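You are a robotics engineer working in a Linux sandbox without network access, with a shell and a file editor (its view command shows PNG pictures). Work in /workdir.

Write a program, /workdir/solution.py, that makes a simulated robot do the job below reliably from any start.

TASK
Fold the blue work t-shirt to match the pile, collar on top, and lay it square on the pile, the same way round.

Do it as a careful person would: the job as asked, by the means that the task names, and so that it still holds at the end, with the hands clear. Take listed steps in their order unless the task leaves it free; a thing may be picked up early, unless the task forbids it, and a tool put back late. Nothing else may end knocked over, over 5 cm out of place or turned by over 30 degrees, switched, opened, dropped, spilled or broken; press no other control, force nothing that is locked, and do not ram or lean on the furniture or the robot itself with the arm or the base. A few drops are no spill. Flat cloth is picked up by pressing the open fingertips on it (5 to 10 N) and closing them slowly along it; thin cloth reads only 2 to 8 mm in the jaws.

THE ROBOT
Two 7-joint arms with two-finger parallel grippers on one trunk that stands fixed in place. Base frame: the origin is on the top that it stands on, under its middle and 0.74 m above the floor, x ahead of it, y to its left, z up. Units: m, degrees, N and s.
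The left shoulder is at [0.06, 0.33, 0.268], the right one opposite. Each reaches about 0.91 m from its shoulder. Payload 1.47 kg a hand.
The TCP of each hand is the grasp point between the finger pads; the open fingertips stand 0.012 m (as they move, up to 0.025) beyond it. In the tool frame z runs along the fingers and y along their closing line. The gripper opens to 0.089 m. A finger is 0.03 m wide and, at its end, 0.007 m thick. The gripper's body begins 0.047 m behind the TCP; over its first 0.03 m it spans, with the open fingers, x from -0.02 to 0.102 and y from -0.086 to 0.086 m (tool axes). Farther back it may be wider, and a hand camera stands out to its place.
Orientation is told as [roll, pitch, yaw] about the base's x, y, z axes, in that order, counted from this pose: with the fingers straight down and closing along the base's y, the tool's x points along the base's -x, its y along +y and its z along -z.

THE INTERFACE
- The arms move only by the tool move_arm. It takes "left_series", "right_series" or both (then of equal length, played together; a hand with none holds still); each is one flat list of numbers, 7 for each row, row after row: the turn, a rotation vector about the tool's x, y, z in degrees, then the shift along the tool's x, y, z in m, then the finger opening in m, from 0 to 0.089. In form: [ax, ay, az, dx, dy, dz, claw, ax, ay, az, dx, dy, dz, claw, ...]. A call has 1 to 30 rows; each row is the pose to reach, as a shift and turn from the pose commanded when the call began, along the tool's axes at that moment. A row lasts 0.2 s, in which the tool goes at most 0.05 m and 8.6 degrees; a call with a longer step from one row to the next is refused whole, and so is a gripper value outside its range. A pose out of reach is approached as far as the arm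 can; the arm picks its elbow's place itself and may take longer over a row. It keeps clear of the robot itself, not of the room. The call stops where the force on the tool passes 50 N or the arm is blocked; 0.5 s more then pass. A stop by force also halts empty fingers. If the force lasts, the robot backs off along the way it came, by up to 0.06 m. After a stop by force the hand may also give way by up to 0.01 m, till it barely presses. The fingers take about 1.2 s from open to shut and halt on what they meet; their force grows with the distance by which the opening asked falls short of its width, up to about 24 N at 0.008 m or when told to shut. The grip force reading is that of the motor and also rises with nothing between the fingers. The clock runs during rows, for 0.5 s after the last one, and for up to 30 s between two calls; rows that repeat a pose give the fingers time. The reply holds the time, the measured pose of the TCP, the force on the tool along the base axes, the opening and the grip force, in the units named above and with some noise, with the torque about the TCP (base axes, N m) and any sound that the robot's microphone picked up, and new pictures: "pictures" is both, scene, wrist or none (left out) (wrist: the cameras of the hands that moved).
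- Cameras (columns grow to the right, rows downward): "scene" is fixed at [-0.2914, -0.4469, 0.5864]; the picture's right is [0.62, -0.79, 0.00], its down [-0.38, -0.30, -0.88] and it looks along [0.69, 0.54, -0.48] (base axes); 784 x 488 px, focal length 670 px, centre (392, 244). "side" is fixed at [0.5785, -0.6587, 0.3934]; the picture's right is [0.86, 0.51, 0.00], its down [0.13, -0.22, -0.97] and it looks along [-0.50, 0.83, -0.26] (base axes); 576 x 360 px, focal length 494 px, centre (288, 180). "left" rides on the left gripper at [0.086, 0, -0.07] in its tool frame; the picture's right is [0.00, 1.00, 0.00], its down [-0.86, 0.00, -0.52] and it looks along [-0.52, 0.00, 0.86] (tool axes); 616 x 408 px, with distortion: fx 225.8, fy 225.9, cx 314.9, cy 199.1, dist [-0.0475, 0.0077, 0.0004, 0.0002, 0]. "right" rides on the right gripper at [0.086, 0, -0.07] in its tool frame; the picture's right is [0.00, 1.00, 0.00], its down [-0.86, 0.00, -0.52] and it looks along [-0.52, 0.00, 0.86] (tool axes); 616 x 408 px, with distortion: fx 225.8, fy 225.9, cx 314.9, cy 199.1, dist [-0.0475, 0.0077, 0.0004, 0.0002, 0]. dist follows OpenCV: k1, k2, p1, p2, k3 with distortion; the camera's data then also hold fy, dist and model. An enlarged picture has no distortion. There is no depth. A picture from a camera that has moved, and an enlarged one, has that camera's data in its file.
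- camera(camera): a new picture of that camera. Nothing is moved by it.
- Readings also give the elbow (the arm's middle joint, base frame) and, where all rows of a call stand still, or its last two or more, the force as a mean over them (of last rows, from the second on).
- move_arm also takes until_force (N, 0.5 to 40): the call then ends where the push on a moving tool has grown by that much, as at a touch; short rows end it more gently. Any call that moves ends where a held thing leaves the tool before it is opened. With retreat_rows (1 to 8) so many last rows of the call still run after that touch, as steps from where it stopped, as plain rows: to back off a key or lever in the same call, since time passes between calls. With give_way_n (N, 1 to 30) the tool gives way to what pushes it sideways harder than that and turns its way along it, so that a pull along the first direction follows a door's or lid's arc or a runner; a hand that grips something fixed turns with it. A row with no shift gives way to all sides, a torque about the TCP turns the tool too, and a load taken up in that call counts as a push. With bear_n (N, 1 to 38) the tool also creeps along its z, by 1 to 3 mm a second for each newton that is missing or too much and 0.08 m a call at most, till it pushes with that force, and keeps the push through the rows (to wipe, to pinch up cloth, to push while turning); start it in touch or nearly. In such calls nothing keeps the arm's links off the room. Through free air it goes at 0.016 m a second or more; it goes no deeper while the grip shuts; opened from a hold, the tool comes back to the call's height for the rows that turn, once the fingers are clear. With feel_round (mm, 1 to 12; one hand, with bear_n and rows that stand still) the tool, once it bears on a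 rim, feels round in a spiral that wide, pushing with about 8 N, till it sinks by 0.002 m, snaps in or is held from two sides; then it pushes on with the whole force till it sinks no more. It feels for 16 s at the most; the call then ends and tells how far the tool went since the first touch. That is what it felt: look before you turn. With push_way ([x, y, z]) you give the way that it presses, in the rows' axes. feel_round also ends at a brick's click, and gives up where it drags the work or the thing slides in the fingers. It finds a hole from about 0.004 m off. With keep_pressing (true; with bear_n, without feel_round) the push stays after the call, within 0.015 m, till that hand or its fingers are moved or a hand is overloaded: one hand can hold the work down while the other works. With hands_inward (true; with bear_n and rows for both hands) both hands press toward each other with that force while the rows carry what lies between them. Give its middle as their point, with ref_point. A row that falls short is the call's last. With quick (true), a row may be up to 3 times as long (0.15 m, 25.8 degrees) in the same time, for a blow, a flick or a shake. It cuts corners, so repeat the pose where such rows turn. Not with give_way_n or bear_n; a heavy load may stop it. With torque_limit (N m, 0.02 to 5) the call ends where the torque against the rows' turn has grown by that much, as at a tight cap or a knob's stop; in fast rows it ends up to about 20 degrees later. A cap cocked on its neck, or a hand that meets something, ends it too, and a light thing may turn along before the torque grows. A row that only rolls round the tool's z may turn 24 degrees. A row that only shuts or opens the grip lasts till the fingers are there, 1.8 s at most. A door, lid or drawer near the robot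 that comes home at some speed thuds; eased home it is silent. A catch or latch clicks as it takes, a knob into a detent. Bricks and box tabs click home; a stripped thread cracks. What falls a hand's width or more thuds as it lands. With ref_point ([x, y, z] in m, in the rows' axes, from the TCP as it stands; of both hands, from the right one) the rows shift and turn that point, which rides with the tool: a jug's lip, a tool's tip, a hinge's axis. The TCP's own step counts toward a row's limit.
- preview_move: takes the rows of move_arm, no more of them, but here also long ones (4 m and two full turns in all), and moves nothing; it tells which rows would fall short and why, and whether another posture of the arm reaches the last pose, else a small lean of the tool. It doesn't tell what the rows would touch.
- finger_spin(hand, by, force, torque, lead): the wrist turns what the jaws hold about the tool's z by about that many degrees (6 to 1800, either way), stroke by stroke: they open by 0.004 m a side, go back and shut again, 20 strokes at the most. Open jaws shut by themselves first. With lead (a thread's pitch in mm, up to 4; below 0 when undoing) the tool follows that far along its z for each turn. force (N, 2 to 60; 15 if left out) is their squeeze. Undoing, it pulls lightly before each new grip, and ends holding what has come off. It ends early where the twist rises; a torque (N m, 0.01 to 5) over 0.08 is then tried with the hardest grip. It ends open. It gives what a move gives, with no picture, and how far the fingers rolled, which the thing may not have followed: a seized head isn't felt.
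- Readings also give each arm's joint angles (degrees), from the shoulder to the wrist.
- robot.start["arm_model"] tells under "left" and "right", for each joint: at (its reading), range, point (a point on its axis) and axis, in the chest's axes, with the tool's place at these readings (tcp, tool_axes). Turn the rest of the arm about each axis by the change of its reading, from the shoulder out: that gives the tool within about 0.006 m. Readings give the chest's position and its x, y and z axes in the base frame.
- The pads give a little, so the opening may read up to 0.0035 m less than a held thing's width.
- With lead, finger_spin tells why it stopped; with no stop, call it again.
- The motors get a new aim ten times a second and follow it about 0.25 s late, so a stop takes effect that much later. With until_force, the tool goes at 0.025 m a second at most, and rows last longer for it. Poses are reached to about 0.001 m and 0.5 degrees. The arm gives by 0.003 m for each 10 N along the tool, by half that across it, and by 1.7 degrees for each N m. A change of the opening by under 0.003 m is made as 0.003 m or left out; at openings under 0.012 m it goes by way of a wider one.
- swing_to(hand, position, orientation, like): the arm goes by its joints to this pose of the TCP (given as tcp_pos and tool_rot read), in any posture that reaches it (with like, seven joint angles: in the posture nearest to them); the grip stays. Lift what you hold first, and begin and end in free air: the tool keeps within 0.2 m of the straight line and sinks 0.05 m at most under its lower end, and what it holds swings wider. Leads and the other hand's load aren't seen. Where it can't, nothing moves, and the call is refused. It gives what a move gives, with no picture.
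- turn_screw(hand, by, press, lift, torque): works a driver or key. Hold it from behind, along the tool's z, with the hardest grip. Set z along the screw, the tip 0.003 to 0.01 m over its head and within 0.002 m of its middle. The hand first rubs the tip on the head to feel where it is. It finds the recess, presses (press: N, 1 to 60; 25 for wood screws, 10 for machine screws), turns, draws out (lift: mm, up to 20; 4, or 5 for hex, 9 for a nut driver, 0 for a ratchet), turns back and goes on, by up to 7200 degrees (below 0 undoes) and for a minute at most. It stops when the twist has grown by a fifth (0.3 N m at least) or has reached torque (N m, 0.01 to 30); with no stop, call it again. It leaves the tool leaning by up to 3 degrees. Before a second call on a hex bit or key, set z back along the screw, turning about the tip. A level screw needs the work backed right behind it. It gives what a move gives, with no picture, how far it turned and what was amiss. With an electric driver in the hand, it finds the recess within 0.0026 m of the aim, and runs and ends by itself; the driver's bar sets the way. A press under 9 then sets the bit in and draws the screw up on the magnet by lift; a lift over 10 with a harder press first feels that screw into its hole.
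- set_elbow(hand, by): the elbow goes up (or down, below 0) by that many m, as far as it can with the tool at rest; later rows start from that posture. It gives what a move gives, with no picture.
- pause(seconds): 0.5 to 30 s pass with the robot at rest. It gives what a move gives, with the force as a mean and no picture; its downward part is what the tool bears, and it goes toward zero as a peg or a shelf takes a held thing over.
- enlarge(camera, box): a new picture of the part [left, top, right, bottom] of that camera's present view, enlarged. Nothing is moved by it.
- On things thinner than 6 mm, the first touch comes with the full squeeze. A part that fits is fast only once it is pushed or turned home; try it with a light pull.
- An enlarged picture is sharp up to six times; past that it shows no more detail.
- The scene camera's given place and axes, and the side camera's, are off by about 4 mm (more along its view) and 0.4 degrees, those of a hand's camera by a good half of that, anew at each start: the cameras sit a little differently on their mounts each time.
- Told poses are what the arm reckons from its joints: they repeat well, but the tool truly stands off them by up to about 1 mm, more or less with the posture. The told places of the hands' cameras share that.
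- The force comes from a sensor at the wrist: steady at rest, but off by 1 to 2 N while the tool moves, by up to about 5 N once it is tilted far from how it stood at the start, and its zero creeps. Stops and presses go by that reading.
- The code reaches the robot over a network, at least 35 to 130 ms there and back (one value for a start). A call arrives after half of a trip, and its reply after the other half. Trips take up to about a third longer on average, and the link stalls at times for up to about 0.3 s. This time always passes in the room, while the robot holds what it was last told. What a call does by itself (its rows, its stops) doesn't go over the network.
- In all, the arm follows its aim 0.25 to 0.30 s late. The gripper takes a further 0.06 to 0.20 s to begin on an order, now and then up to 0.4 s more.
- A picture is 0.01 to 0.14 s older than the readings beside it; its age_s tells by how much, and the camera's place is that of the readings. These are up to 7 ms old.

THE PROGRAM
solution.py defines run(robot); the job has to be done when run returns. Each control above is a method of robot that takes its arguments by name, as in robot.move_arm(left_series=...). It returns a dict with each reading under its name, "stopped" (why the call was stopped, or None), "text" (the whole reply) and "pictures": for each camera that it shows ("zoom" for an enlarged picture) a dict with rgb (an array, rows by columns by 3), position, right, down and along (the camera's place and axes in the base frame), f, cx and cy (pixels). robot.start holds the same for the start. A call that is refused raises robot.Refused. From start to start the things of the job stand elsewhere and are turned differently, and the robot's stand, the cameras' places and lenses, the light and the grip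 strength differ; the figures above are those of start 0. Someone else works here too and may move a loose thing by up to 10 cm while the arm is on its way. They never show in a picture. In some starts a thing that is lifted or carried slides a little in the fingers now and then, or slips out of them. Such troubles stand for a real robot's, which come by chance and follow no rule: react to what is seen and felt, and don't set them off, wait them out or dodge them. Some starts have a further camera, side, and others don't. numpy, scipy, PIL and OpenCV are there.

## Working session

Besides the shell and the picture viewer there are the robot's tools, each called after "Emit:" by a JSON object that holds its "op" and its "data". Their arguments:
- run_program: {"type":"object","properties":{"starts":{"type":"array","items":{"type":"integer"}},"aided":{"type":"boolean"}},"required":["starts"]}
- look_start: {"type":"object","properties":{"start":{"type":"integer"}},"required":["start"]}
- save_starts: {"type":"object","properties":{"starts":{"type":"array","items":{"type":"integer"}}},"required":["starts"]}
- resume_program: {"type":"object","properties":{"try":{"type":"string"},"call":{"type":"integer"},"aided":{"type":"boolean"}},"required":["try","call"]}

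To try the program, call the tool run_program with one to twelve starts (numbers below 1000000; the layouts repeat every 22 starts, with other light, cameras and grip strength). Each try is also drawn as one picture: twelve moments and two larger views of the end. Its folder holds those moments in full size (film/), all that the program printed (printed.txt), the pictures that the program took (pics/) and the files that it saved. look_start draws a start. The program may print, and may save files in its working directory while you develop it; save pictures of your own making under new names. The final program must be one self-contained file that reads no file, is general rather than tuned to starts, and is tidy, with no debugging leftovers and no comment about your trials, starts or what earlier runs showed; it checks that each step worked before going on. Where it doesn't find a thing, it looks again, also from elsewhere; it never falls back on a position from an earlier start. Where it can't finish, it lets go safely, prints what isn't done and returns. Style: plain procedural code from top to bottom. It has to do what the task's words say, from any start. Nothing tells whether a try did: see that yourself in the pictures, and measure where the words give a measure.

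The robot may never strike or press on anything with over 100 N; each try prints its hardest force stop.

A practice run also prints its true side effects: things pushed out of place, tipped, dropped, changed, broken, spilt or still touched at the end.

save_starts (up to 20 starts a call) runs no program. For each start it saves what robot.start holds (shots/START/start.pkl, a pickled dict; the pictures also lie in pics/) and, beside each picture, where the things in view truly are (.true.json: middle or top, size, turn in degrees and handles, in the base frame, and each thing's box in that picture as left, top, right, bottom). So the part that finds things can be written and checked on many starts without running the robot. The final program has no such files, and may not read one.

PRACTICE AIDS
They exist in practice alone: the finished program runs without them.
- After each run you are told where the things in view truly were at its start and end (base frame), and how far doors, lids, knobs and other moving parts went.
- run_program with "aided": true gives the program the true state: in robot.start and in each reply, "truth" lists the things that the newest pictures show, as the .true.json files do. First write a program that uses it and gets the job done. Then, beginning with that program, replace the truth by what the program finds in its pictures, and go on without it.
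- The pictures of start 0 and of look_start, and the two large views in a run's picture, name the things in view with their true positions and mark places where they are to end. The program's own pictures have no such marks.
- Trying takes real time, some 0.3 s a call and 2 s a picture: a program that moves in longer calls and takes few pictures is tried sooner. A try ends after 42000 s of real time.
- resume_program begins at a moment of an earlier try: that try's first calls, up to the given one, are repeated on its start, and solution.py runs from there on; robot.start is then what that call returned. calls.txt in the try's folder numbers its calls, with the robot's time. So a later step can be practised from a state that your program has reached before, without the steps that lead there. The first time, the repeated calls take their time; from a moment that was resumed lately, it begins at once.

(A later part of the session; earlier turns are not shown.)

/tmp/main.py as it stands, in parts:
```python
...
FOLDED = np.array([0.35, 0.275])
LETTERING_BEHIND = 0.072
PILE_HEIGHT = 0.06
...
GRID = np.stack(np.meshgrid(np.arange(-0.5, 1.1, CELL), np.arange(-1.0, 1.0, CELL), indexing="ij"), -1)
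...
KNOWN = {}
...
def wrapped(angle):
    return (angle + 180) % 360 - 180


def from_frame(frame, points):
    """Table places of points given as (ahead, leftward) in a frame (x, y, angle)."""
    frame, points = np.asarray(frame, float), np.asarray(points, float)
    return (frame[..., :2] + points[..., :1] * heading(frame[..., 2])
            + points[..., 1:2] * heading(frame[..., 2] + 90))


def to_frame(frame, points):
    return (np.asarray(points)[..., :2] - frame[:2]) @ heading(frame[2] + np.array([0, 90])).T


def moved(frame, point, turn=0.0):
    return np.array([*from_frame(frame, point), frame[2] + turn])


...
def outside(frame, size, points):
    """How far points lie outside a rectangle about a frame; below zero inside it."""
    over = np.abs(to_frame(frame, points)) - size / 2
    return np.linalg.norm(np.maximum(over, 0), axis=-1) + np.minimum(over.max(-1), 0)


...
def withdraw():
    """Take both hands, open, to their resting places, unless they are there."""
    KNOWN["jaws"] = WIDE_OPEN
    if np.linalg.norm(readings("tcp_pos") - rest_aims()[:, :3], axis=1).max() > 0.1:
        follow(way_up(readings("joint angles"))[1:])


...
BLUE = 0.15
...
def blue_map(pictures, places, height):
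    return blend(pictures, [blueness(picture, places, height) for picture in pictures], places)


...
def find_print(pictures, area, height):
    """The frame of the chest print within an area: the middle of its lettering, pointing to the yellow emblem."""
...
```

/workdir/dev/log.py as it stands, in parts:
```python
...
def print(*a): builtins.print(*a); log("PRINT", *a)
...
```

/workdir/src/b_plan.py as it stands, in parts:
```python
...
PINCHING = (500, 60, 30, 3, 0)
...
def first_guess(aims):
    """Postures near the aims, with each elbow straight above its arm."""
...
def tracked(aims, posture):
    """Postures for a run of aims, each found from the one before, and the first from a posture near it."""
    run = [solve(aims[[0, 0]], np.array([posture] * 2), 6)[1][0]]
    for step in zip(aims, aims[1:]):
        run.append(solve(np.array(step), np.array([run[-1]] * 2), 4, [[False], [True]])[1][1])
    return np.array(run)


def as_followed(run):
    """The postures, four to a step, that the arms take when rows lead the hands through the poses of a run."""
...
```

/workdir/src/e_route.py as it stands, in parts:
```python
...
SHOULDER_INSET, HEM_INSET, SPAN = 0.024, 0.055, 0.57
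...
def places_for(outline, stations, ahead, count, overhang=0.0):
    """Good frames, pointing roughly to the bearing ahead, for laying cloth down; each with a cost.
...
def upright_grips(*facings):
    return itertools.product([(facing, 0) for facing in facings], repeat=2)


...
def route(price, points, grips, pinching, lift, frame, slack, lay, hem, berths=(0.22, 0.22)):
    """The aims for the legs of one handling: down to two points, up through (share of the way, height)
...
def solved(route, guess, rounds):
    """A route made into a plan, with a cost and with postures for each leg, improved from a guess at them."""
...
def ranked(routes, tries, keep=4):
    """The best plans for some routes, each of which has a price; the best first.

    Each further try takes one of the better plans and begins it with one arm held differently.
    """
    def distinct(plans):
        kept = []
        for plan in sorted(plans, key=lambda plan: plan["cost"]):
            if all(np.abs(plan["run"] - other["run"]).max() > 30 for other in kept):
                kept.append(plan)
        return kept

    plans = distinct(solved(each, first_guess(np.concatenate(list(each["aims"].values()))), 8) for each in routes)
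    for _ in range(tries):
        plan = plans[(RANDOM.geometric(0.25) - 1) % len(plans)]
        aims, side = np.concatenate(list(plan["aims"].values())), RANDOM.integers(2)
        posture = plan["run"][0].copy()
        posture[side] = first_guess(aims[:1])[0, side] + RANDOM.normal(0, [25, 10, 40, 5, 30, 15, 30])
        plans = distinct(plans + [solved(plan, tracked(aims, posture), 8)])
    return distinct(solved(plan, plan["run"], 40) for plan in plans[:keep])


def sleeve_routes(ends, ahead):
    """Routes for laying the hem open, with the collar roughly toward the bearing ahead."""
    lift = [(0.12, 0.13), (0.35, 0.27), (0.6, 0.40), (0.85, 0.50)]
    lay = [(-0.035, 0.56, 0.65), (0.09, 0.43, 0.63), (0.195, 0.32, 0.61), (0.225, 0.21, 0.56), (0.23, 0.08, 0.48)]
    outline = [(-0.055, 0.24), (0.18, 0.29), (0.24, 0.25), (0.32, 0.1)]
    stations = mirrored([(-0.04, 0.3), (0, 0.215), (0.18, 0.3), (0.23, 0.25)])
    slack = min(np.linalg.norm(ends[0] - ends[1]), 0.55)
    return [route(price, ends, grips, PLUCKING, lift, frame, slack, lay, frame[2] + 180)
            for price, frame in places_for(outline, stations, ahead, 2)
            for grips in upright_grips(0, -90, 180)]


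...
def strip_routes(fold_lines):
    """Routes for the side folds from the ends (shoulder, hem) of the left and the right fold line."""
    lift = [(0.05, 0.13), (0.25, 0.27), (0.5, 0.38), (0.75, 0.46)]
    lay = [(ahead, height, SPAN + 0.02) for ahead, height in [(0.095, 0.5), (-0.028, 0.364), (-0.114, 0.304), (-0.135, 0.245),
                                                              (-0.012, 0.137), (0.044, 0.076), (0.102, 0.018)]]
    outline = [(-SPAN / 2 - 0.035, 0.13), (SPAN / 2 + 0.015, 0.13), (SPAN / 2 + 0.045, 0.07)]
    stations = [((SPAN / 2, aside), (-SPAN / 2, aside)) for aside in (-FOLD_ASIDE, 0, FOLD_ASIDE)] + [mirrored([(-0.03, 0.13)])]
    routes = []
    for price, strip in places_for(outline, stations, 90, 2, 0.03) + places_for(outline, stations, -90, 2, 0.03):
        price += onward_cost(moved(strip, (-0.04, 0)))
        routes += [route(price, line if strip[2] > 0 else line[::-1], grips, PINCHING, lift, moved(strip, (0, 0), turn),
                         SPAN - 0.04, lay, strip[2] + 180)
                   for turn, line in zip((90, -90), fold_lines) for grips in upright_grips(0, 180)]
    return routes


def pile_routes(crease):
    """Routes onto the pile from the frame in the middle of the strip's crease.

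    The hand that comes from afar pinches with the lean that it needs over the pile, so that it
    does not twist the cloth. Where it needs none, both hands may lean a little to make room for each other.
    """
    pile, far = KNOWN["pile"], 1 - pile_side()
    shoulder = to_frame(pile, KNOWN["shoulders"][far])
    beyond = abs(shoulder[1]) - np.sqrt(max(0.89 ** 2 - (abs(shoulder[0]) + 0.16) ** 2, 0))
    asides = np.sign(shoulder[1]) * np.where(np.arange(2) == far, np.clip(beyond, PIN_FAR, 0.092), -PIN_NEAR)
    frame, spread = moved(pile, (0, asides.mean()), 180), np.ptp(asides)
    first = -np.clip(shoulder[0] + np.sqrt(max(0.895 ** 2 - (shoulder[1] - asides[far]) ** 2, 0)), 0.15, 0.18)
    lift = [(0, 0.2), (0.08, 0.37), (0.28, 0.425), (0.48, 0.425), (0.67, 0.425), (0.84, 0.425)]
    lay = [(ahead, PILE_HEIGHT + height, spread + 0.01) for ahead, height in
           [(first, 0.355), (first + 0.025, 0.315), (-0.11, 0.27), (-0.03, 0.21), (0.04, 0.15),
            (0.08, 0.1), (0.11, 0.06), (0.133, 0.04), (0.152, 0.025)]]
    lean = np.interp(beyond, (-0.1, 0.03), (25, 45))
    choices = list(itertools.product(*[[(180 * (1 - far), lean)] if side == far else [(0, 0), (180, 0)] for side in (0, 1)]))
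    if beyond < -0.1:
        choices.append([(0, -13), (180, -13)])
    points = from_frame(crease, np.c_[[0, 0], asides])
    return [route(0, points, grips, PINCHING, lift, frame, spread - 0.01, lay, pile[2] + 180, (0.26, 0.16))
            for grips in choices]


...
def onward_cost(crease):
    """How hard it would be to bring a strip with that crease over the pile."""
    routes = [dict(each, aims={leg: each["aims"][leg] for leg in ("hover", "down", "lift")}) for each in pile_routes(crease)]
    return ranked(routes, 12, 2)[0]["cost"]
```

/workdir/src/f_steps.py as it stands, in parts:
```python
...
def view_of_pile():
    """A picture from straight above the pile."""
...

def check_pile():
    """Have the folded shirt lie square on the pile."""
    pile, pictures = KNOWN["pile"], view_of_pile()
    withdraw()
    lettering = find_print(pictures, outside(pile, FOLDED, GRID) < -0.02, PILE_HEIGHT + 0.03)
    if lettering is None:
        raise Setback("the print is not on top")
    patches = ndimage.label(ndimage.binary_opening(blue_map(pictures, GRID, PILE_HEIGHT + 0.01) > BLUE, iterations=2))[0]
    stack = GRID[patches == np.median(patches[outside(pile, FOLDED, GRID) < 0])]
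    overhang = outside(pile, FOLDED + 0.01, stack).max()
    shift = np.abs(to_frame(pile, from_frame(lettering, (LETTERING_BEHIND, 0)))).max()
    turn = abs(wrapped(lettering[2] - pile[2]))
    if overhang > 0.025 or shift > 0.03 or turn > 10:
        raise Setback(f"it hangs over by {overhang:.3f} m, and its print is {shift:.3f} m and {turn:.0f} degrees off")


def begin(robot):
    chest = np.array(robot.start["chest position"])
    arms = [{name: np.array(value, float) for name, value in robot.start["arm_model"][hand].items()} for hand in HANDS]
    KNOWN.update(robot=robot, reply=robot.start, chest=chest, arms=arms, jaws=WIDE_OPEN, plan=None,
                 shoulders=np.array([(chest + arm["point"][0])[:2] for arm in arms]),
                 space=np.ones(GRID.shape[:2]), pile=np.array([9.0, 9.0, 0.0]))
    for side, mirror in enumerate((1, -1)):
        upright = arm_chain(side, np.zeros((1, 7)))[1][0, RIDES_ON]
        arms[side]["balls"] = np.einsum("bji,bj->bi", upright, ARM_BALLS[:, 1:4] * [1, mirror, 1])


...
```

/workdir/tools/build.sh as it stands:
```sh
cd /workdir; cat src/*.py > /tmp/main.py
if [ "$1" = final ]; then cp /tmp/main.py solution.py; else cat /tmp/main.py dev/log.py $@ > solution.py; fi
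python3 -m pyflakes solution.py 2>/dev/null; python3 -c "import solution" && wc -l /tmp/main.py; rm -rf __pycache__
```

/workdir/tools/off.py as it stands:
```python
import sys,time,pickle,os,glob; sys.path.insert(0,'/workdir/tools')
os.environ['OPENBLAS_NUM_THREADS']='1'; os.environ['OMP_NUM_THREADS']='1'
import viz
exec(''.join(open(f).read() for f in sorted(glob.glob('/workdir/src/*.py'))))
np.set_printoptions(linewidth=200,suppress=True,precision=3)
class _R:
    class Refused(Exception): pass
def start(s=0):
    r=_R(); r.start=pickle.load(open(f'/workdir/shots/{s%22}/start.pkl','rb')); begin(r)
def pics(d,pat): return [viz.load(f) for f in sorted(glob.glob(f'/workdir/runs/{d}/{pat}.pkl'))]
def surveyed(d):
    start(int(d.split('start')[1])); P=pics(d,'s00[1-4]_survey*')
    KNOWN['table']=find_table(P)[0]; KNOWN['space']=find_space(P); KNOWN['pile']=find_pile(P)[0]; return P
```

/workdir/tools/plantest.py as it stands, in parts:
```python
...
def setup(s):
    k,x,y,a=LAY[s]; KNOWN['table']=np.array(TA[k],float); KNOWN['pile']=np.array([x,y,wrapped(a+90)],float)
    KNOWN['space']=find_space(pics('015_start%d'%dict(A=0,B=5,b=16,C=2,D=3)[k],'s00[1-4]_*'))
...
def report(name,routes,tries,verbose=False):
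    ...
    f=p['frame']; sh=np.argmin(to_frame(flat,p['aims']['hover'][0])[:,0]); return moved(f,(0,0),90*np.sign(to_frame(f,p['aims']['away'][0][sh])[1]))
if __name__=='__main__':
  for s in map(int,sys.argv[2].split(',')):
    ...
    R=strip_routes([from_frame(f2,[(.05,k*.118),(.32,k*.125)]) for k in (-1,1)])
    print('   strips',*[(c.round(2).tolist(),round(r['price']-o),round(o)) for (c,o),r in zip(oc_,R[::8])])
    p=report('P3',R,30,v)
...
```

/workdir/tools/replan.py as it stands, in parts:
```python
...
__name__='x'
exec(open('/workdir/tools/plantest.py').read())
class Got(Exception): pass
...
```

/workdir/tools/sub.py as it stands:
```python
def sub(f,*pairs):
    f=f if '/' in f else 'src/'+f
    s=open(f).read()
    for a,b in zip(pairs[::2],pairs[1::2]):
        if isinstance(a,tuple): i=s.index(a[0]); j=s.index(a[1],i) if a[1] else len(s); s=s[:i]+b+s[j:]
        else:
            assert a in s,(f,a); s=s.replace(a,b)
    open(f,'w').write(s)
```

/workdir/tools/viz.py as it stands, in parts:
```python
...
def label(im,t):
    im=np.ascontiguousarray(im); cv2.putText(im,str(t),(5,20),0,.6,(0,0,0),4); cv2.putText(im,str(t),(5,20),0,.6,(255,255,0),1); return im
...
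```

```bash
cd /workdir && cat > /tmp/d14.py <<'E'
import sys
src=open('/workdir/tools/plantest.py').read().split("if __name__")[0]; exec(src)
setup(14)
R=pile_routes(np.array([.4,.23,95.]))
for r in R:
    aims=np.concatenate(list(r['aims'].values()))
    p=solved(r,first_guess(aims),8); print('first',round(p['cost']),round(p['clash']))
    p=solved(p,p['run'],40); print(' then',round(p['cost']),round(p['clash']))
p=report('P4',R,60,True)
T=as_followed(p['run'])
print(T[:,1].round().astype(int)[20:50])
E
python3 /tmp/d14.py
```

```text
first 585 63
 then 23605 4333
first 570 33
 then 355 32
first 470 29
 then 5063 889
  P4 41s [76, 83, 8346] price 0 [  0.36   -0.225 357.   ] err 0.003 dq 13 hard 0.0 0.034 0.070 body 0.071 arms 0.008 Rtwist@9:24 Llean@10:7 Llean@11:3 Rlean@10:3
[[  -1   28    9   94    8   98 -167   71   32  -13   88   17   59   45    0]
 [   1   45    9   83    6  103 -167   68   45  -12   76   18   67   46    3]
 [   1   52    8   81    5  100 -167   67   50  -11   76   20   63   44    3]
 [  -2   35    9   77   11  119 -166   65   30  -11   80   22   71   44    0]
 [  -3   19    8   70   22  129 -154   66   13  -12   77   17   81   42    0]
 [   0    6    8   82   37  123 -135   65    0  -12   83   13   95   28    0]
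 [   2   -8    9  104   52  111 -120   65  -10  -12   90    6  108   12    0]
 [   6  -22   12  132   78   96 -113   67  -19   -9   97   -5  118    1    1]
 [  10  -43   18  151  103   76 -118   63  -18  -11   97   -9  122    2    4]
 [  20  -38   41  150  141   60 -127   66  -18  -13  113  -13  146  -17   10]
 [  22  -41   39  152  142   58 -126   68  -18  -13  115  -16  147  -24    8]
 [  19  -37   40  149  132   53 -124   68  -17  -17  119  -18  139  -28    7]
 [  13  -29   43  144  122   48 -127   66  -15  -20  122  -22  127  -26    7]
 [   5   -4   42  137  119   52 -136   61  -11  -31  120  -21  108  -36    7]
 [   8   11   41  124   97   32 -133   58   -8  -41  122  -15   88  -60    2]
 [   7   25   37  117   96   35 -140   57   -7  -43  129  -17   69  -64    1]
 [  10   33   34  111   90   32 -138   57   -2  -45  133  -18   55  -64    1]
 [  13   37   31  106   84   31 -134   56    5  -45  132  -15   48  -66    1]
 [  15   40   29  102   80   30 -131   55   10  -45  130  -12   44  -68    1]
 [  12   29   31  105   81   33 -131   55   -6  -46  126  -14   57  -68    0]]
[[ 65   0 -13  83  13  95  28]
 [ 65  -3 -13  84  12  98  24]
 [ 65  -5 -13  86  10 102  20]
 [ 65  -7 -13  88   8 105  16]
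 [ 66 -10 -13  90   6 108  12]
 [ 66 -12 -12  91   4 111   9]
 [ 67 -14 -11  93   1 113   7]
 [ 67 -16 -11  94  -2 116   4]
 [ 68 -19 -10  97  -5 119   2]
 [ 67 -19 -10  97  -6 120   2]
 [ 66 -19 -11  97  -7 120   2]
 [ 66 -18 -12  97  -8 121   3]
 [ 65 -18 -12  97  -9 122   3]
 [ 65 -16 -14  96  -9 130  -2]
 [ 66 -15 -14 100 -10 137  -7]
 [ 66 -16 -15 105 -11 142 -12]
 [ 68 -17 -15 112 -13 146 -16]
 [ 68 -18 -15 113 -14 146 -18]
 [ 69 -18 -15 114 -14 146 -20]
 [ 70 -18 -15 115 -15 147 -22]
 [ 70 -18 -15 115 -16 147 -23]
 [ 70 -18 -16 116 -16 145 -24]
 [ 70 -18 -17 117 -17 143 -25]
 [ 70 -18 -18 118 -18 141 -26]
 [ 70 -17 -19 119 -18 139 -27]
 [ 69 -17 -19 120 -19 136 -27]
 [ 69 -16 -20 121 -20 133 -26]
 [ 68 -16 -21 121 -22 130 -26]
 [ 68 -15 -22 122 -22 128 -25]
 [ 67 -15 -24 121 -23 123 -28]]
```

```bash
cd /workdir && python3 - <<'E'
import sys; sys.path.insert(0,'tools')
from sub import sub
sub('e_route.py',
'''    return distinct(solved(plan, plan["run"], 40) for plan in plans[:keep])
''','''    return distinct(plans[:keep] + [solved(plan, plan["run"], 40) for plan in plans[:keep]])
''',
('''    routes = []
    for price, strip in places_for(outline, stations, 90''','''def pile_routes'''),
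'''    strips = sorted((price + onward_cost(moved(strip, (-0.04, 0))), tuple(strip))
                    for collar in (90, -90) for price, strip in places_for(outline, stations, collar, 3, 0.03))
    return [route(price, line if strip[2] > 0 else line[::-1], grips, PINCHING, lift, moved(strip, (0, 0), turn),
                  SPAN - 0.04, lay, strip[2] + 180)
            for price, strip in strips[:3] for turn, line in zip((90, -90), fold_lines) for grips in upright_grips(0, 180)]


''')
sub('f_steps.py',
('''def check_pile():''','''def begin(robot)'''),
'''def flaw_on_pile():
    """What is amiss with the shirt on the pile, if anything."""
    pile, pictures = KNOWN["pile"], view_of_pile()
    withdraw()
    lettering = find_print(pictures, outside(pile, FOLDED, GRID) < -0.02, PILE_HEIGHT + 0.03)
    if lettering is None:
        return "its print is not on top"
    patches = ndimage.label(ndimage.binary_opening(blue_map(pictures, GRID, PILE_HEIGHT + 0.01) > BLUE, iterations=2))[0]
    stack = GRID[patches == np.median(patches[outside(pile, FOLDED, GRID) < 0])]
    overhang = outside(pile, FOLDED + 0.01, stack).max()
    shift = np.abs(to_frame(pile, from_frame(lettering, (LETTERING_BEHIND, 0)))).max()
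    turn = abs(wrapped(lettering[2] - pile[2]))
    if overhang > 0.025 or shift > 0.03 or turn > 10:
        return f"it hangs over by {overhang:.3f} m, and its print is {shift:.3f} m and {turn:.0f} degrees off"
    return None


def check_pile():
    """Check that the folded shirt lies square on the pile."""
    flaw = flaw_on_pile()
    if flaw:
        print(f"Not done: the shirt does not lie square on the pile; {flaw}.")


''')
E
(python3 tools/plantest.py 34 14,5,17,10 > /tmp/a.txt & python3 tools/plantest.py 34 15,18,2,9 > /tmp/b.txt; wait); cat /tmp/a.txt /tmp/b.txt | cut -c1-250
```

```text
14 ('D', 0.36, -0.23, 87)
   strips ([0.4, 0.23, 95.0], -5, 20) ([0.37, 0.23, 75.0], 4, 19) ([0.34, 0.27, 115.0], 5, 19)
  P3 23s [21, 21, 26, 26] price 15 [  0.334   0.272 -25.   ] err 0.000 dq 0 hard 0.0 0.036 0.120 body 0.085 arms 0.043 
  P4 41s [10, 15, 17, 20] price 0 [  0.36   -0.225 357.   ] err 0.000 dq 2 hard 0.0 0.051 0.051 body 0.068 arms 0.014 
5 ('B', 0.547, -0.457, 142)
   strips ([0.37, -0.01, 125.0], 10, 29) ([0.26, -0.09, 105.0], 1, 42) ([0.25, -0.01, -70.0], 13, 31)
  P3 21s [56, 57, 57, 57] price 39 [   0.382    0.068 -135.   ] err 0.001 dq 1 hard 0.0 0.390 0.212 body 0.021 arms 0.032 
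  P4 39s [31, 35, 35, 36] price 0 [ 0.53  -0.444 52.   ] err 0.012 dq 2 hard 0.0 0.094 0.228 body 0.079 arms 0.018 Ltip@9:6 Ltwist@9:3 Ltwist@9:2
17 ('C', 0.26, 0.58, -87)
   strips ([0.42, -0.02, 85.0], -4, 17) ([0.34, 0.05, 65.0], 3, 10) ([0.35, -0.11, 105.0], 0, 14)
  P3 23s [23, 23, 23, 23] price 12 [0.4   0.092 0.   ] err 0.000 dq 1 hard 0.0 0.301 0.072 body 0.046 arms 0.071 
  P4 41s [22, 27, 33, 37, 39, 47] price 0 [  0.261   0.559 183.   ] err 0.004 dq 2 hard 0.0 0.036 0.303 body 0.026 arms 0.023 Rlevel@18:3
10 ('A', 0.142, -0.569, 91)
   strips ([0.36, -0.13, 90.0], 4, 11) ([0.26, 0.04, 70.0], 8, 13) ([0.28, -0.11, 110.0], 11, 14)
  P3 24s [27, 28, 29] price 15 [  0.358  -0.088 180.   ] err 0.000 dq 2 hard 0.0 0.338 0.150 body 0.061 arms 0.047 
  P4 39s [152, 204, 219, 238, 250, 287, 290, 56148041] price 0 [ 0.142 -0.564  1.   ] err 0.004 dq 11 hard 10.6 0.030 0.150 body 0.018 arms 0.009 Rlevel@9:4 Rlean@1:3 Ltwist@9:3
15 ('b', 0.558, -0.352, 140)
   strips ([0.26, -0.25, 80.0], -127, 165) ([0.25, -0.14, -95.0], 54, 5) ([0.22, 0.02, -70.0], 182, 21)
  P3 22s [53, 54, 55, 59, 60] price 38 [ 0.25  -0.178 -5.   ] err 0.002 dq 5 hard 0.0 0.268 0.098 body 0.018 arms 0.033 
  P4 41s [7, 9, 10, 11, 13, 15] price 0 [ 0.554 -0.349 50.   ] err 0.000 dq 1 hard 0.0 0.093 0.222 body 0.042 arms 0.018 
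18 ('B', 0.578, -0.427, 131)
   strips ([0.34, -0.05, 130.0], 1, 21) ([0.27, -0.08, 110.0], -41, 63) ([0.26, -0.0, -65.0], 21, 11)
  P3 21s [37, 37, 38] price 22 [ 0.316 -0.004 45.   ] err 0.000 dq 1 hard 0.0 0.310 0.166 body 0.017 arms 0.072 
  P4 38s [11, 12, 17, 17, 18, 19] price 0 [ 0.574 -0.423 41.   ] err 0.002 dq 1 hard 0.0 0.073 0.218 body 0.065 arms 0.017 
2 ('C', 0.234, 0.57, -94)
   strips ([0.42, -0.02, 85.0], -6, 16) ([0.34, 0.03, 65.0], 3, 9) ([0.35, -0.11, 105.0], 0, 13)
  P3 21s [20, 20, 20, 20] price 10 [   0.406    0.068 -180.   ] err 0.001 dq 2 hard 0.0 0.231 0.047 body 0.069 arms 0.042 
  P4 38s [38, 47, 56, 60, 64, 102] price 0 [  0.234   0.564 176.   ] err 0.003 dq 1 hard 0.0 0.036 0.294 body 0.023 arms 0.018 Rlevel@18:9 Rtwist@18:4 Rtwist@18:4
9 ('B', 0.641, -0.33, 134)
   strips ([0.29, -0.22, 85.0], -35, 51) ([0.33, -0.03, 135.0], -2, 18) ([0.26, -0.15, -85.0], 26, 9)
  P3 24s [30, 30, 35, 36, 38] price 16 [  0.31   -0.226 -15.   ] err 0.001 dq 1 hard 0.0 0.280 0.043 body 0.023 arms 0.078 
  P4 41s [6, 9, 9, 10, 11, 12] price 0 [ 0.638 -0.326 44.   ] err 0.001 dq 0 hard 0.0 0.101 0.199 body 0.101 arms 0.018 
```

```bash
cd /workdir && python3 - <<'E'
import sys; sys.path.insert(0,'tools')
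from sub import sub
sub('e_route.py',
('''    Each further try takes one''','''    def distinct'''),
'''    Each further try takes one of the better plans and begins it with one arm held differently.
    While the best plan is poor, up to four times as many tries are made.
    """
''',
('''    for _ in range(tries):''','''def sleeve_routes'''),
'''    for number in range(1, 4 * tries + 1):
        plan = plans[(RANDOM.geometric(0.25) - 1) % len(plans)]
        aims, side = np.concatenate(list(plan["aims"].values())), RANDOM.integers(2)
        posture = plan["run"][0].copy()
        posture[side] = first_guess(aims[:1])[0, side] + RANDOM.normal(0, [25, 10, 40, 5, 30, 15, 30])
        plans = distinct(plans + [solved(plan, tracked(aims, posture), 8)])
        if number % tries == 0:
            plans = distinct(plans + [solved(plan, plan["run"], 40) for plan in plans[:keep]])
            if plans[0]["cost"] < plans[0]["price"] + 50:
                break
    return plans[:keep]


''')
E
cat > /tmp/a10.py <<'E'
import sys
src=open('/workdir/tools/plantest.py').read().split("if __name__")[0]; exec(src)
setup(10)
for seed in map(int,sys.argv[1:]):
    RANDOM=np.random.default_rng(seed); r=np.random.default_rng(seed+100)
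    report('P4',pile_routes(np.array([.36,-.13,90.])+r.normal(0,[.015,.015,3])),60,seed==0)
E
(python3 /tmp/a10.py 0 1 2 3 > /tmp/a.txt & python3 /tmp/a10.py 4 5 6 7 > /tmp/b.txt; wait); cat /tmp/a.txt /tmp/b.txt | cut -c1-250
```

```text
  P4 39s [39, 50, 60, 87] price 0 [ 0.142 -0.564  1.   ] err 0.003 dq 5 hard 0.3 0.034 0.158 body 0.031 arms 0.013 Rlevel@9:5
[[  27   69   35   35    6  114 -126   22  -40   30  166   11   38   38    0]
 [  27   76   34   35    6  110 -129   18  -25   34  169   10   23   39    1]
 [  28   80   33   35    5  106 -131    7   -9   39  167    1   14   42    1]
 [  24   65   39   35   12  117 -121   17  -41   35  151    1   60   37    0]
 [  22   53   45   35   22  115 -110   21  -53   13  133    5   87   20    0]
 [  22   47   43   35   24  104  -98   27  -49   -6  123    3   91   -5    0]
 [  45   51   36   35   18   62  -83   30  -56  -35  112  -16  107  -43    1]
 [  66   46   25   37    7   58  -48   30  -63  -35  103  -27  135  -66    0]
 [  85   46   14   37   -1   49  -16   35  -67  -36   94  -39  161  -86    0]
 [  97   51    2   35   -9   38   11   42  -75  -33   87  -46  171  -97    3]
 [  98   49    0   38  -11   40   13   44  -77  -28   88  -51  171  -99    2]
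 [  95   48    2   42   -9   40   11   45  -84  -28   96  -47  168  -98    1]
 [  91   47    4   48   -7   39    6   46  -90  -33  107  -48  161  -92    1]
 [  83   49    7   51   -6   37   -5   48  -96  -40  117  -53  148  -83    1]
 [  73   51   13   62   -2   23  -14   52 -102  -48  124  -61  140  -81    1]
 [  68   56   17   63    1   15  -19   53 -108  -54  127  -69  135  -83    0]
 [  66   62   18   61    0   12  -21   56 -108  -61  129  -76  133  -83    0]
 [  64   65   20   59    0   10  -25   57 -108  -64  131  -82  130  -82    0]
 [  63   69   21   56    0   10  -27   59 -108  -67  131  -85  128  -82    0]
 [  61   59   22   58    0   14  -26   60 -104  -52  132  -78  127  -81    0]]
  P4 81s [47, 50, 54, 58] price 0 [ 0.142 -0.564  1.   ] err 0.002 dq 4 hard 0.1 0.034 0.151 body 0.022 arms 0.009 Rlevel@9:6 cross20@1:4 Ltwist@9:3
  P4 40s [31, 45, 47, 51] price 0 [ 0.142 -0.564  1.   ] err 0.003 dq 5 hard 0.0 0.036 0.155 body 0.026 arms 0.008 Rlevel@9:5
  P4 154s [467, 471, 528, 537] price 0 [ 0.142 -0.564  1.   ] err 0.011 dq 10 hard 6.4 0.039 0.169 body 0.017 arms -0.016 Rtwist@9:137 Rtwist@13:85 Rlevel@10:41 Ltwist@10:20
  P4 38s [48, 49, 50, 60] price 0 [ 0.142 -0.564  1.   ] err 0.004 dq 7 hard 0.0 0.037 0.155 body 0.024 arms 0.005 Rlevel@9:5 Rlean@1:3 Ltwist@9:3 cross20@2:3
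  P4 38s [30, 38, 52, 70] price 0 [ 0.142 -0.564  1.   ] err 0.003 dq 4 hard 0.0 0.035 0.155 body 0.026 arms 0.015 Rlevel@9:5
  P4 159s [44, 50, 50, 53] price 0 [ 0.142 -0.564  1.   ] err 0.004 dq 10 hard 0.0 0.038 0.154 body 0.023 arms 0.005 Rlevel@9:5 Rlean@1:3 Ltwist@9:3 cross20@2:2
  P4 155s [54, 57, 63, 75] price 0 [ 0.142 -0.564  1.   ] err 0.003 dq 5 hard 0.0 0.038 0.153 body 0.023 arms 0.002 cross20@1:10 Rlevel@9:5 Ltwist@9:2
```

```bash
cd /workdir && python3 - <<'E'
import sys; sys.path.insert(0,'tools')
from sub import sub
sub('e_route.py',
'''    Each further try takes one of the better plans and''','''    Each further try takes the best plan for one of the better routes and''',
'''        plan = plans[(RANDOM.geometric(0.25) - 1) % len(plans)]
''','''        leaders = [plan for rank, plan in enumerate(plans) if all(plan["aims"] is not other["aims"] for other in plans[:rank])]
        plan = leaders[(RANDOM.geometric(0.3) - 1) % len(leaders)]
''')
E
(python3 /tmp/a10.py 8 1 2 3 > /tmp/a.txt & python3 /tmp/a10.py 4 5 6 7 > /tmp/b.txt; wait); cat /tmp/a.txt /tmp/b.txt | cut -c1-250
```

```text
  P4 76s [46, 54, 60, 70] price 0 [ 0.142 -0.564  1.   ] err 0.003 dq 3 hard 0.0 0.036 0.154 body 0.024 arms 0.005 cross20@1:8 Rlevel@9:5
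  P4 157s [42, 50, 64, 66] price 0 [ 0.142 -0.564  1.   ] err 0.002 dq 2 hard 0.0 0.036 0.151 body 0.022 arms 0.008 Rlevel@9:5 cross20@1:4 Ltwist@9:3
  P4 42s [31, 41, 52, 55] price 0 [ 0.142 -0.564  1.   ] err 0.003 dq 3 hard 0.0 0.035 0.154 body 0.023 arms 0.014 Rlevel@9:5
  P4 170s [50, 60, 62, 67] price 0 [ 0.142 -0.564  1.   ] err 0.003 dq 5 hard 0.0 0.038 0.152 body 0.023 arms 0.004 cross20@1:9 Rlevel@9:5 Ltwist@9:3
  P4 156s [57, 68, 72, 93] price 0 [ 0.142 -0.564  1.   ] err 0.002 dq 13 hard 0.0 0.026 0.151 body 0.020 arms 0.006 Rlevel@12:10 cross20@1:6 Ltwist@9:3 Rtwist@12:3
  P4 40s [31, 40, 117, 204] price 0 [ 0.142 -0.564  1.   ] err 0.003 dq 5 hard 0.1 0.034 0.157 body 0.030 arms 0.013 Rlevel@9:5
  P4 82s [48, 50, 59, 64] price 0 [ 0.142 -0.564  1.   ] err 0.002 dq 5 hard 0.0 0.036 0.151 body 0.020 arms 0.006 Rlevel@9:6 Ltwist@9:3 Rlean@1:3 cross20@2:2
  P4 169s [54, 62, 71, 84] price 0 [ 0.142 -0.564  1.   ] err 0.004 dq 3 hard 0.0 0.037 0.152 body 0.024 arms 0.003 cross20@1:11 Rlevel@9:5 Ltwist@9:2
```

```bash
cd /workdir && python3 - <<'E'
import sys; sys.path.insert(0,'tools')
from sub import sub
sub('e_route.py',
('''    """How hard it would be to bring''',''),
'''    """How hard it would be to lay a strip with that crease on the pile."""
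    return ranked(pile_routes(crease), 12, 2)[0]["cost"]


''')
sub('tools/plantest.py',"(c.round(2).tolist(),round(r['price']-o),round(o)) for (c,o),r in zip(oc_,R[::8])","(c.round(2).tolist(),round(o)) for (c,o) in oc_")
E
(time python3 tools/plantest.py 34 10,6 > /tmp/a.txt & time python3 tools/plantest.py 34 5,2 > /tmp/b.txt; wait); cat /tmp/a.txt /tmp/b.txt | cut -c1-250
```

```text
10 ('A', 0.142, -0.569, 91)
   strips ([0.36, -0.13, 90.0], 96) ([0.26, 0.04, 70.0], 511) ([0.28, -0.11, 110.0], 43) ([0.36, 0.13, -90.0], 46) ([0.26, -0.04, -70.0], 50) ([0.28, 0.12, -110.0], 98)
  P3 23s [59, 59, 60, 60] price 50 [   0.358    0.092 -180.   ] err 0.000 dq 1 hard 0.0 0.227 0.067 body 0.062 arms 0.059 
  P4 41s [43, 47, 51, 53] price 0 [ 0.142 -0.564  1.   ] err 0.002 dq 11 hard 0.0 0.041 0.091 body 0.021 arms 0.009 Llevel@10:6 Ltwist@9:4
6 ('A', 0.192, -0.576, 84)
   strips ([0.36, -0.14, 90.0], 31) ([0.26, 0.04, 70.0], 35) ([0.28, -0.12, 110.0], 21) ([0.36, 0.13, -90.0], 23) ([0.26, -0.04, -70.0], 25) ([0.28, 0.12, -110.0], 37)
  P3 23s [37, 37, 37, 37] price 28 [   0.358    0.092 -180.   ] err 0.000 dq 1 hard 0.0 0.227 0.067 body 0.062 arms 0.059 
  P4 40s [23, 30, 31, 35] price 0 [  0.194  -0.558 354.   ] err 0.000 dq 5 hard 0.0 0.052 0.050 body 0.026 arms 0.016 Llean@2:4
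5 ('B', 0.547, -0.457, 142)
   strips ([0.37, -0.01, 125.0], 47) ([0.26, -0.09, 105.0], 42) ([0.25, -0.01, -70.0], 40) ([0.35, 0.1, -45.0], 31)
  P3 22s [64, 64, 64, 65] price 47 [ 0.382  0.068 45.   ] err 0.001 dq 3 hard 0.0 0.349 0.188 body 0.014 arms 0.042 
  P4 41s [31, 32, 36, 37] price 0 [ 0.53  -0.444 52.   ] err 0.012 dq 2 hard 0.0 0.094 0.228 body 0.079 arms 0.018 Ltip@9:6 Ltwist@9:3 Ltwist@9:2
2 ('C', 0.234, 0.57, -94)
   strips ([0.42, -0.02, 85.0], 76) ([0.34, 0.03, 65.0], 44) ([0.35, -0.11, 105.0], 171) ([0.41, 0.11, -90.0], 42) ([0.39, 0.09, -110.0], 41) ([0.31, -0.04, -70.0], 48)
  P3 22s [54, 54, 55, 55] price 44 [   0.406    0.068 -180.   ] err 0.001 dq 0 hard 0.0 0.117 0.047 body 0.064 arms 0.047 
  P4 41s [39, 50, 64, 68] price 0 [  0.234   0.564 176.   ] err 0.003 dq 2 hard 0.0 0.036 0.289 body 0.023 arms 0.018 Rlevel@18:9 Rtwist@18:4 Rtwist@18:4
real	5m53.579s
user	5m49.045s
sys	0m0.256s

real	6m2.714s
user	11m45.407s
sys	0m0.505s
```

```bash
cd /workdir && python3 - <<'E'
import sys; sys.path.insert(0,'tools')
from sub import sub
sub('e_route.py',
('''    """How hard it would be to lay''',''),
'''    """How hard it would be to bring a strip with that crease over the pile."""
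    routes = [dict(each, aims={leg: each["aims"][leg] for leg in ("hover", "down", "lift")}) for each in pile_routes(crease)]
    return ranked(routes, 8, 2)[0]["cost"]


''')
E
bash tools/build.sh && cat tools/fake.py | head -60 && time timeout 570 python3 tools/fake.py 3 2>&1 | tail -20
```

```text
1064 /tmp/main.py
# kinematic stand-in for the robot: checks that the program runs through
import sys,os,pickle; sys.path[:0]=['/workdir','/workdir/tools']
os.environ['OPENBLAS_NUM_THREADS']='1'
import viz, numpy as np, solution as S
from scipy.spatial.transform import Rotation
s=int(sys.argv[1]); os.makedirs('/tmp/fake',exist_ok=True); os.chdir('/tmp/fake'); os.system('rm -f *')
class R:
    class Refused(Exception): pass
    start=pickle.load(open(f'/workdir/shots/{s}/start.pkl','rb')); r=dict(start)
    def swing_to(o,hand,position,orientation,like):
        o.r.update({hand+'_tcp_pos':position,hand+'_tool_rot':orientation,hand+'_joint angles':like}); return dict(o.r)
    def move_arm(o,**a):
        for i,h in enumerate(S.HANDS):
            if h+'_series' in a:
                rows=np.reshape(a[h+'_series'],(-1,7)); assert len(rows)<=30
                assert np.linalg.norm(np.diff(np.r_[[[0,0,0]],rows[:,3:6]],axis=0),axis=1).max()<.05
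                p,A=S.pose_now(i); o.r[h+'_tcp_pos']=p+A@rows[-1,3:6]
                o.r[h+'_tool_rot']=Rotation.from_matrix(A@Rotation.from_rotvec(rows[-1,:3],degrees=True).as_matrix()*[-1,1,-1]).as_euler('xyz',degrees=True)
                q=S.readings('joint angles')[i]
                for row in rows:
                    T=A@Rotation.from_rotvec(row[:3],degrees=True).as_matrix(); P=p+A@row[3:6]+S.FINGERTIP*T[:,2]
                    for _ in range(4):
                        pl,tu,tip,tool=[x[0] for x in S.arm_chain(i,q[None])]; ax=np.einsum('kij,kj->ki',tu,S.KNOWN['arms'][i]['axis'])
                        J=np.c_[np.cross(ax,tip-pl),ax].T; q=q+np.degrees(J.T@np.linalg.solve(J@J.T+1e-4*np.eye(6),np.r_[P-tip,Rotation.from_matrix(T@tool.T).as_rotvec()]))
                o.r[h+'_joint angles']=q
                o.r[h+'_gripper_width']=max(rows[-1,6],.007)
        return dict(o.r)
    def camera(o,camera,box=None): return {'pictures':{camera:viz.load(f'/workdir/runs/005_start{s}/top_{camera}.pkl') if camera in S.HANDS else o.start['pictures'][camera]}}
    enlarge=camera
    def pause(o,seconds): return dict(o.r)
    def preview_move(o,**a): return {'text':'every row is in reach'}
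S.run(R()); print(open('log.txt').read())
[287 0]  at [0.311 0.162 0.129] [0.203 0.249 0.128] err [0. 0.] dq [0. 1.] w [89. 89.] F [0. 0.]
[288 0]   shortfall 0.0
[291 0]  at [0.309 0.163 0.007] [0.203 0.248 0.008] err [0. 0.] dq [0. 0.] w [60. 60.] F [0. 0.]
[292 0]  pinched [0.309 0.163 0.007] [0.203 0.248 0.008] [7. 7.]
[293 0]  at [0.353 0.15  0.13 ] [0.22  0.238 0.129] err [0. 0.] dq [0. 0.] w [7. 7.] F [0. 0.]
[294 0]  at [0.517 0.47  0.499] [ 0.334 -0.031  0.5  ] err [0. 0.] dq [1. 0.] w [7. 7.] F [0. 0.]
[295 0]  taut 0.530 -> 0.590 lean [28. 12.] w [7. 7.] dF [0. 0.]
[298 0]  at [0.306 0.567 0.245] [0.107 0.019 0.245] err [0. 0.] dq [0. 1.] w [7. 7.] F [0. 0.]
[301 0]  at [0.532 0.488 0.018] [ 0.33  -0.063  0.018] err [0. 0.] dq [1. 0.] w [7. 7.] F [0. 0.]
[303 0]  at [0.532 0.489 0.116] [ 0.331 -0.06   0.116] err [0. 0.] dq [1. 0.] w [35. 35.] F [0. 0.]
[303 0]    -> fold_sides None
[303 0] == lay_on_pile () wall 441
[304 0]  at [0.38  0.24  0.525] [ 0.381 -0.239  0.527] err [0. 0.] dq [0. 1.] w [89. 89.] F [0. 0.]
[307 0]  at [0.381 0.24  0.525] [ 0.366 -0.248  0.49 ] err [0. 0.] dq [0. 0.] w [89. 89.] F [0. 0.]
[308 0]   find_print [   0.436   -0.243 -175.338]
[311 0]   find_print None
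[311 0] PRINT Setback in lay_on_pile: the print is not on top
[311 0] PRINT Not done: Hang the shirt from its hem and lay it down flat. Fold both sides of the shirt under it. Halve the shirt and lay it on the pile. Check that the folded shirt lies square on the pile.
[311 0] END wall 443

real	7m23.936s
user	7m19.335s
sys	0m0.857s
```

Emit:
{"op": "run_program", "data": {"starts": [49,54,68,47,59,40], "aided": true}}

```text
start 49: the program ran to its end; ended at 333 s after 125 calls; force stops 0; side effects: none; picture: runs/027_start49/film.png
truly, at the start (base frame, m): blue work t-shirt middle [0.28, 0.023, 0.019], its own corners (two of the hem, then the upper outer ends) [[0.471, -0.121, 0.002], [0.089, 0.144, 0.002], [0.005, 0.136, 0.01], [0.536, -0.15, 0.01]], the middle of its top edge [0.206, -0.06, 0.002], 31% lying open; folded work t-shirt middle [0.547, -0.457, 0.049], turned 142.0 degrees; folded work t-shirt middle [0.542, -0.464, 0.029], turned 143.0 degrees; folded work t-shirt middle [0.544, -0.473, 0.009], turned 141.0 degrees
truly, at the end (base frame, m): blue work t-shirt middle [0.568, -0.444, 0.08], its own corners (two of the hem, then the upper outer ends) [[0.591, -0.603, 0.069], [0.464, -0.519, 0.063], [0.518, -0.513, 0.064], [0.522, -0.533, 0.095]], the middle of its top edge [0.454, -0.55, 0.061], 24% lying open

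start 54: the program ran to its end; ended at 413 s after 140 calls; force stops 0; side effects: none; picture: runs/027_start54/film.png
truly, at the start (base frame, m): blue work t-shirt middle [0.273, -0.003, 0.02], its own corners (two of the hem, then the upper outer ends) [[0.187, -0.225, 0.002], [0.351, 0.211, 0.002], [0.321, 0.3, 0.016], [0.175, -0.293, 0.017]], the middle of its top edge [0.24, 0.03, 0.058], 28% lying open
truly, at the end (base frame, m): blue work t-shirt middle [0.158, -0.567, 0.075], its own corners (two of the hem, then the upper outer ends) [[0.024, -0.649, 0.074], [0.027, -0.531, 0.069], [0.07, -0.544, 0.082], [0.081, -0.527, 0.095]], the middle of its top edge [-0.022, -0.56, 0.06], 26% lying open
Setback in lay_on_pile: the shirt has been moved

start 68: the program ran to its end; ended at 348 s after 125 calls; force stops 0; side effects: none; picture: runs/027_start68/film.png
truly, at the start (base frame, m): blue work t-shirt middle [0.234, -0.008, 0.019], its own corners (two of the hem, then the upper outer ends) [[0.213, 0.228, 0.002], [0.253, -0.237, 0.002], [0.309, -0.301, 0.017], [0.197, 0.288, 0.016]], the middle of its top edge [0.345, -0.014, 0.011], 30% lying open; folded work t-shirt middle [0.225, 0.575, 0.049], turned -95.0 degrees
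truly, at the end (base frame, m): blue work t-shirt middle [0.19, 0.569, 0.076], its own corners (two of the hem, then the upper outer ends) [[0.343, 0.612, 0.067], [0.326, 0.533, 0.067], [0.278, 0.625, 0.085], [0.248, 0.561, 0.07]], the middle of its top edge [0.362, 0.523, 0.06], 25% lying open

start 47: the program ran to its end; ended at 385 s after 133 calls; force stops 0; side effects: none; picture: runs/027_start47/film.png
truly, at the start (base frame, m): blue work t-shirt middle [0.293, 0.327, 0.019], its own corners (two of the hem, then the upper outer ends) [[0.279, 0.09, 0.002], [0.301, 0.55, 0.002], [0.243, 0.627, 0.018], [0.28, 0.023, 0.012]], the middle of its top edge [0.209, 0.361, 0.034], 30% lying open; folded work t-shirt middle [0.362, -0.247, 0.049], turned 95.0 degrees; folded work t-shirt middle [0.353, -0.249, 0.029], turned 96.0 degrees; folded work t-shirt middle [0.347, -0.253, 0.009], turned 93.0 degrees
truly, at the end (base frame, m): blue work t-shirt middle [0.383, -0.251, 0.077], its own corners (two of the hem, then the upper outer ends) [[0.255, -0.336, 0.06], [0.284, -0.257, 0.067], [0.307, -0.269, 0.068], [0.307, -0.216, 0.094]], the middle of its top edge [0.199, -0.265, 0.061], 27% lying open
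Setback in lay_flat: the left hand does not hold the cloth

start 59: the program ran to its end; ended at 335 s after 125 calls; force stops 0; side effects: none; picture: runs/027_start59/film.png
truly, at the start (base frame, m): blue work t-shirt middle [0.209, 0.049, 0.02], its own corners (two of the hem, then the upper outer ends) [[0.403, -0.088, 0.002], [0.021, 0.173, 0.002], [-0.078, 0.17, 0.024], [0.463, -0.129, 0.013]], the middle of its top edge [0.186, 0.021, 0.041], 29% lying open; folded work t-shirt middle [0.558, -0.352, 0.049], turned 140.0 degrees; folded work t-shirt middle [0.553, -0.36, 0.029], turned 141.0 degrees; folded work t-shirt middle [0.551, -0.366, 0.009], turned 138.0 degrees
truly, at the end (base frame, m): blue work t-shirt middle [0.576, -0.348, 0.075], its own corners (two of the hem, then the upper outer ends) [[0.559, -0.466, 0.06], [0.45, -0.387, 0.062], [0.51, -0.374, 0.064], [0.578, -0.53, 0.062]], the middle of its top edge [0.446, -0.49, 0.061], 28% lying open

start 40: the program ran to its end; ended at 335 s after 123 calls; force stops 0; side effects: none; picture: runs/027_start40/film.png
truly, at the start (base frame, m): blue work t-shirt middle [0.189, 0.013, 0.02], its own corners (two of the hem, then the upper outer ends) [[0.353, -0.155, 0.002], [0.022, 0.168, 0.002], [-0.076, 0.173, 0.013], [0.418, -0.188, 0.017]], the middle of its top edge [0.171, 0.004, 0.042], 28% lying open; folded work t-shirt middle [0.578, -0.443, 0.049], turned 128.0 degrees; folded work t-shirt middle [0.563, -0.441, 0.029], turned 129.0 degrees; folded work t-shirt middle [0.562, -0.448, 0.009], turned 127.0 degrees
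truly, at the end (base frame, m): blue work t-shirt middle [0.594, -0.43, 0.075], its own corners (two of the hem, then the upper outer ends) [[0.531, -0.566, 0.063], [0.477, -0.487, 0.073], [0.537, -0.477, 0.074], [0.495, -0.436, 0.088]], the middle of its top edge [0.446, -0.538, 0.061], 27% lying open
```

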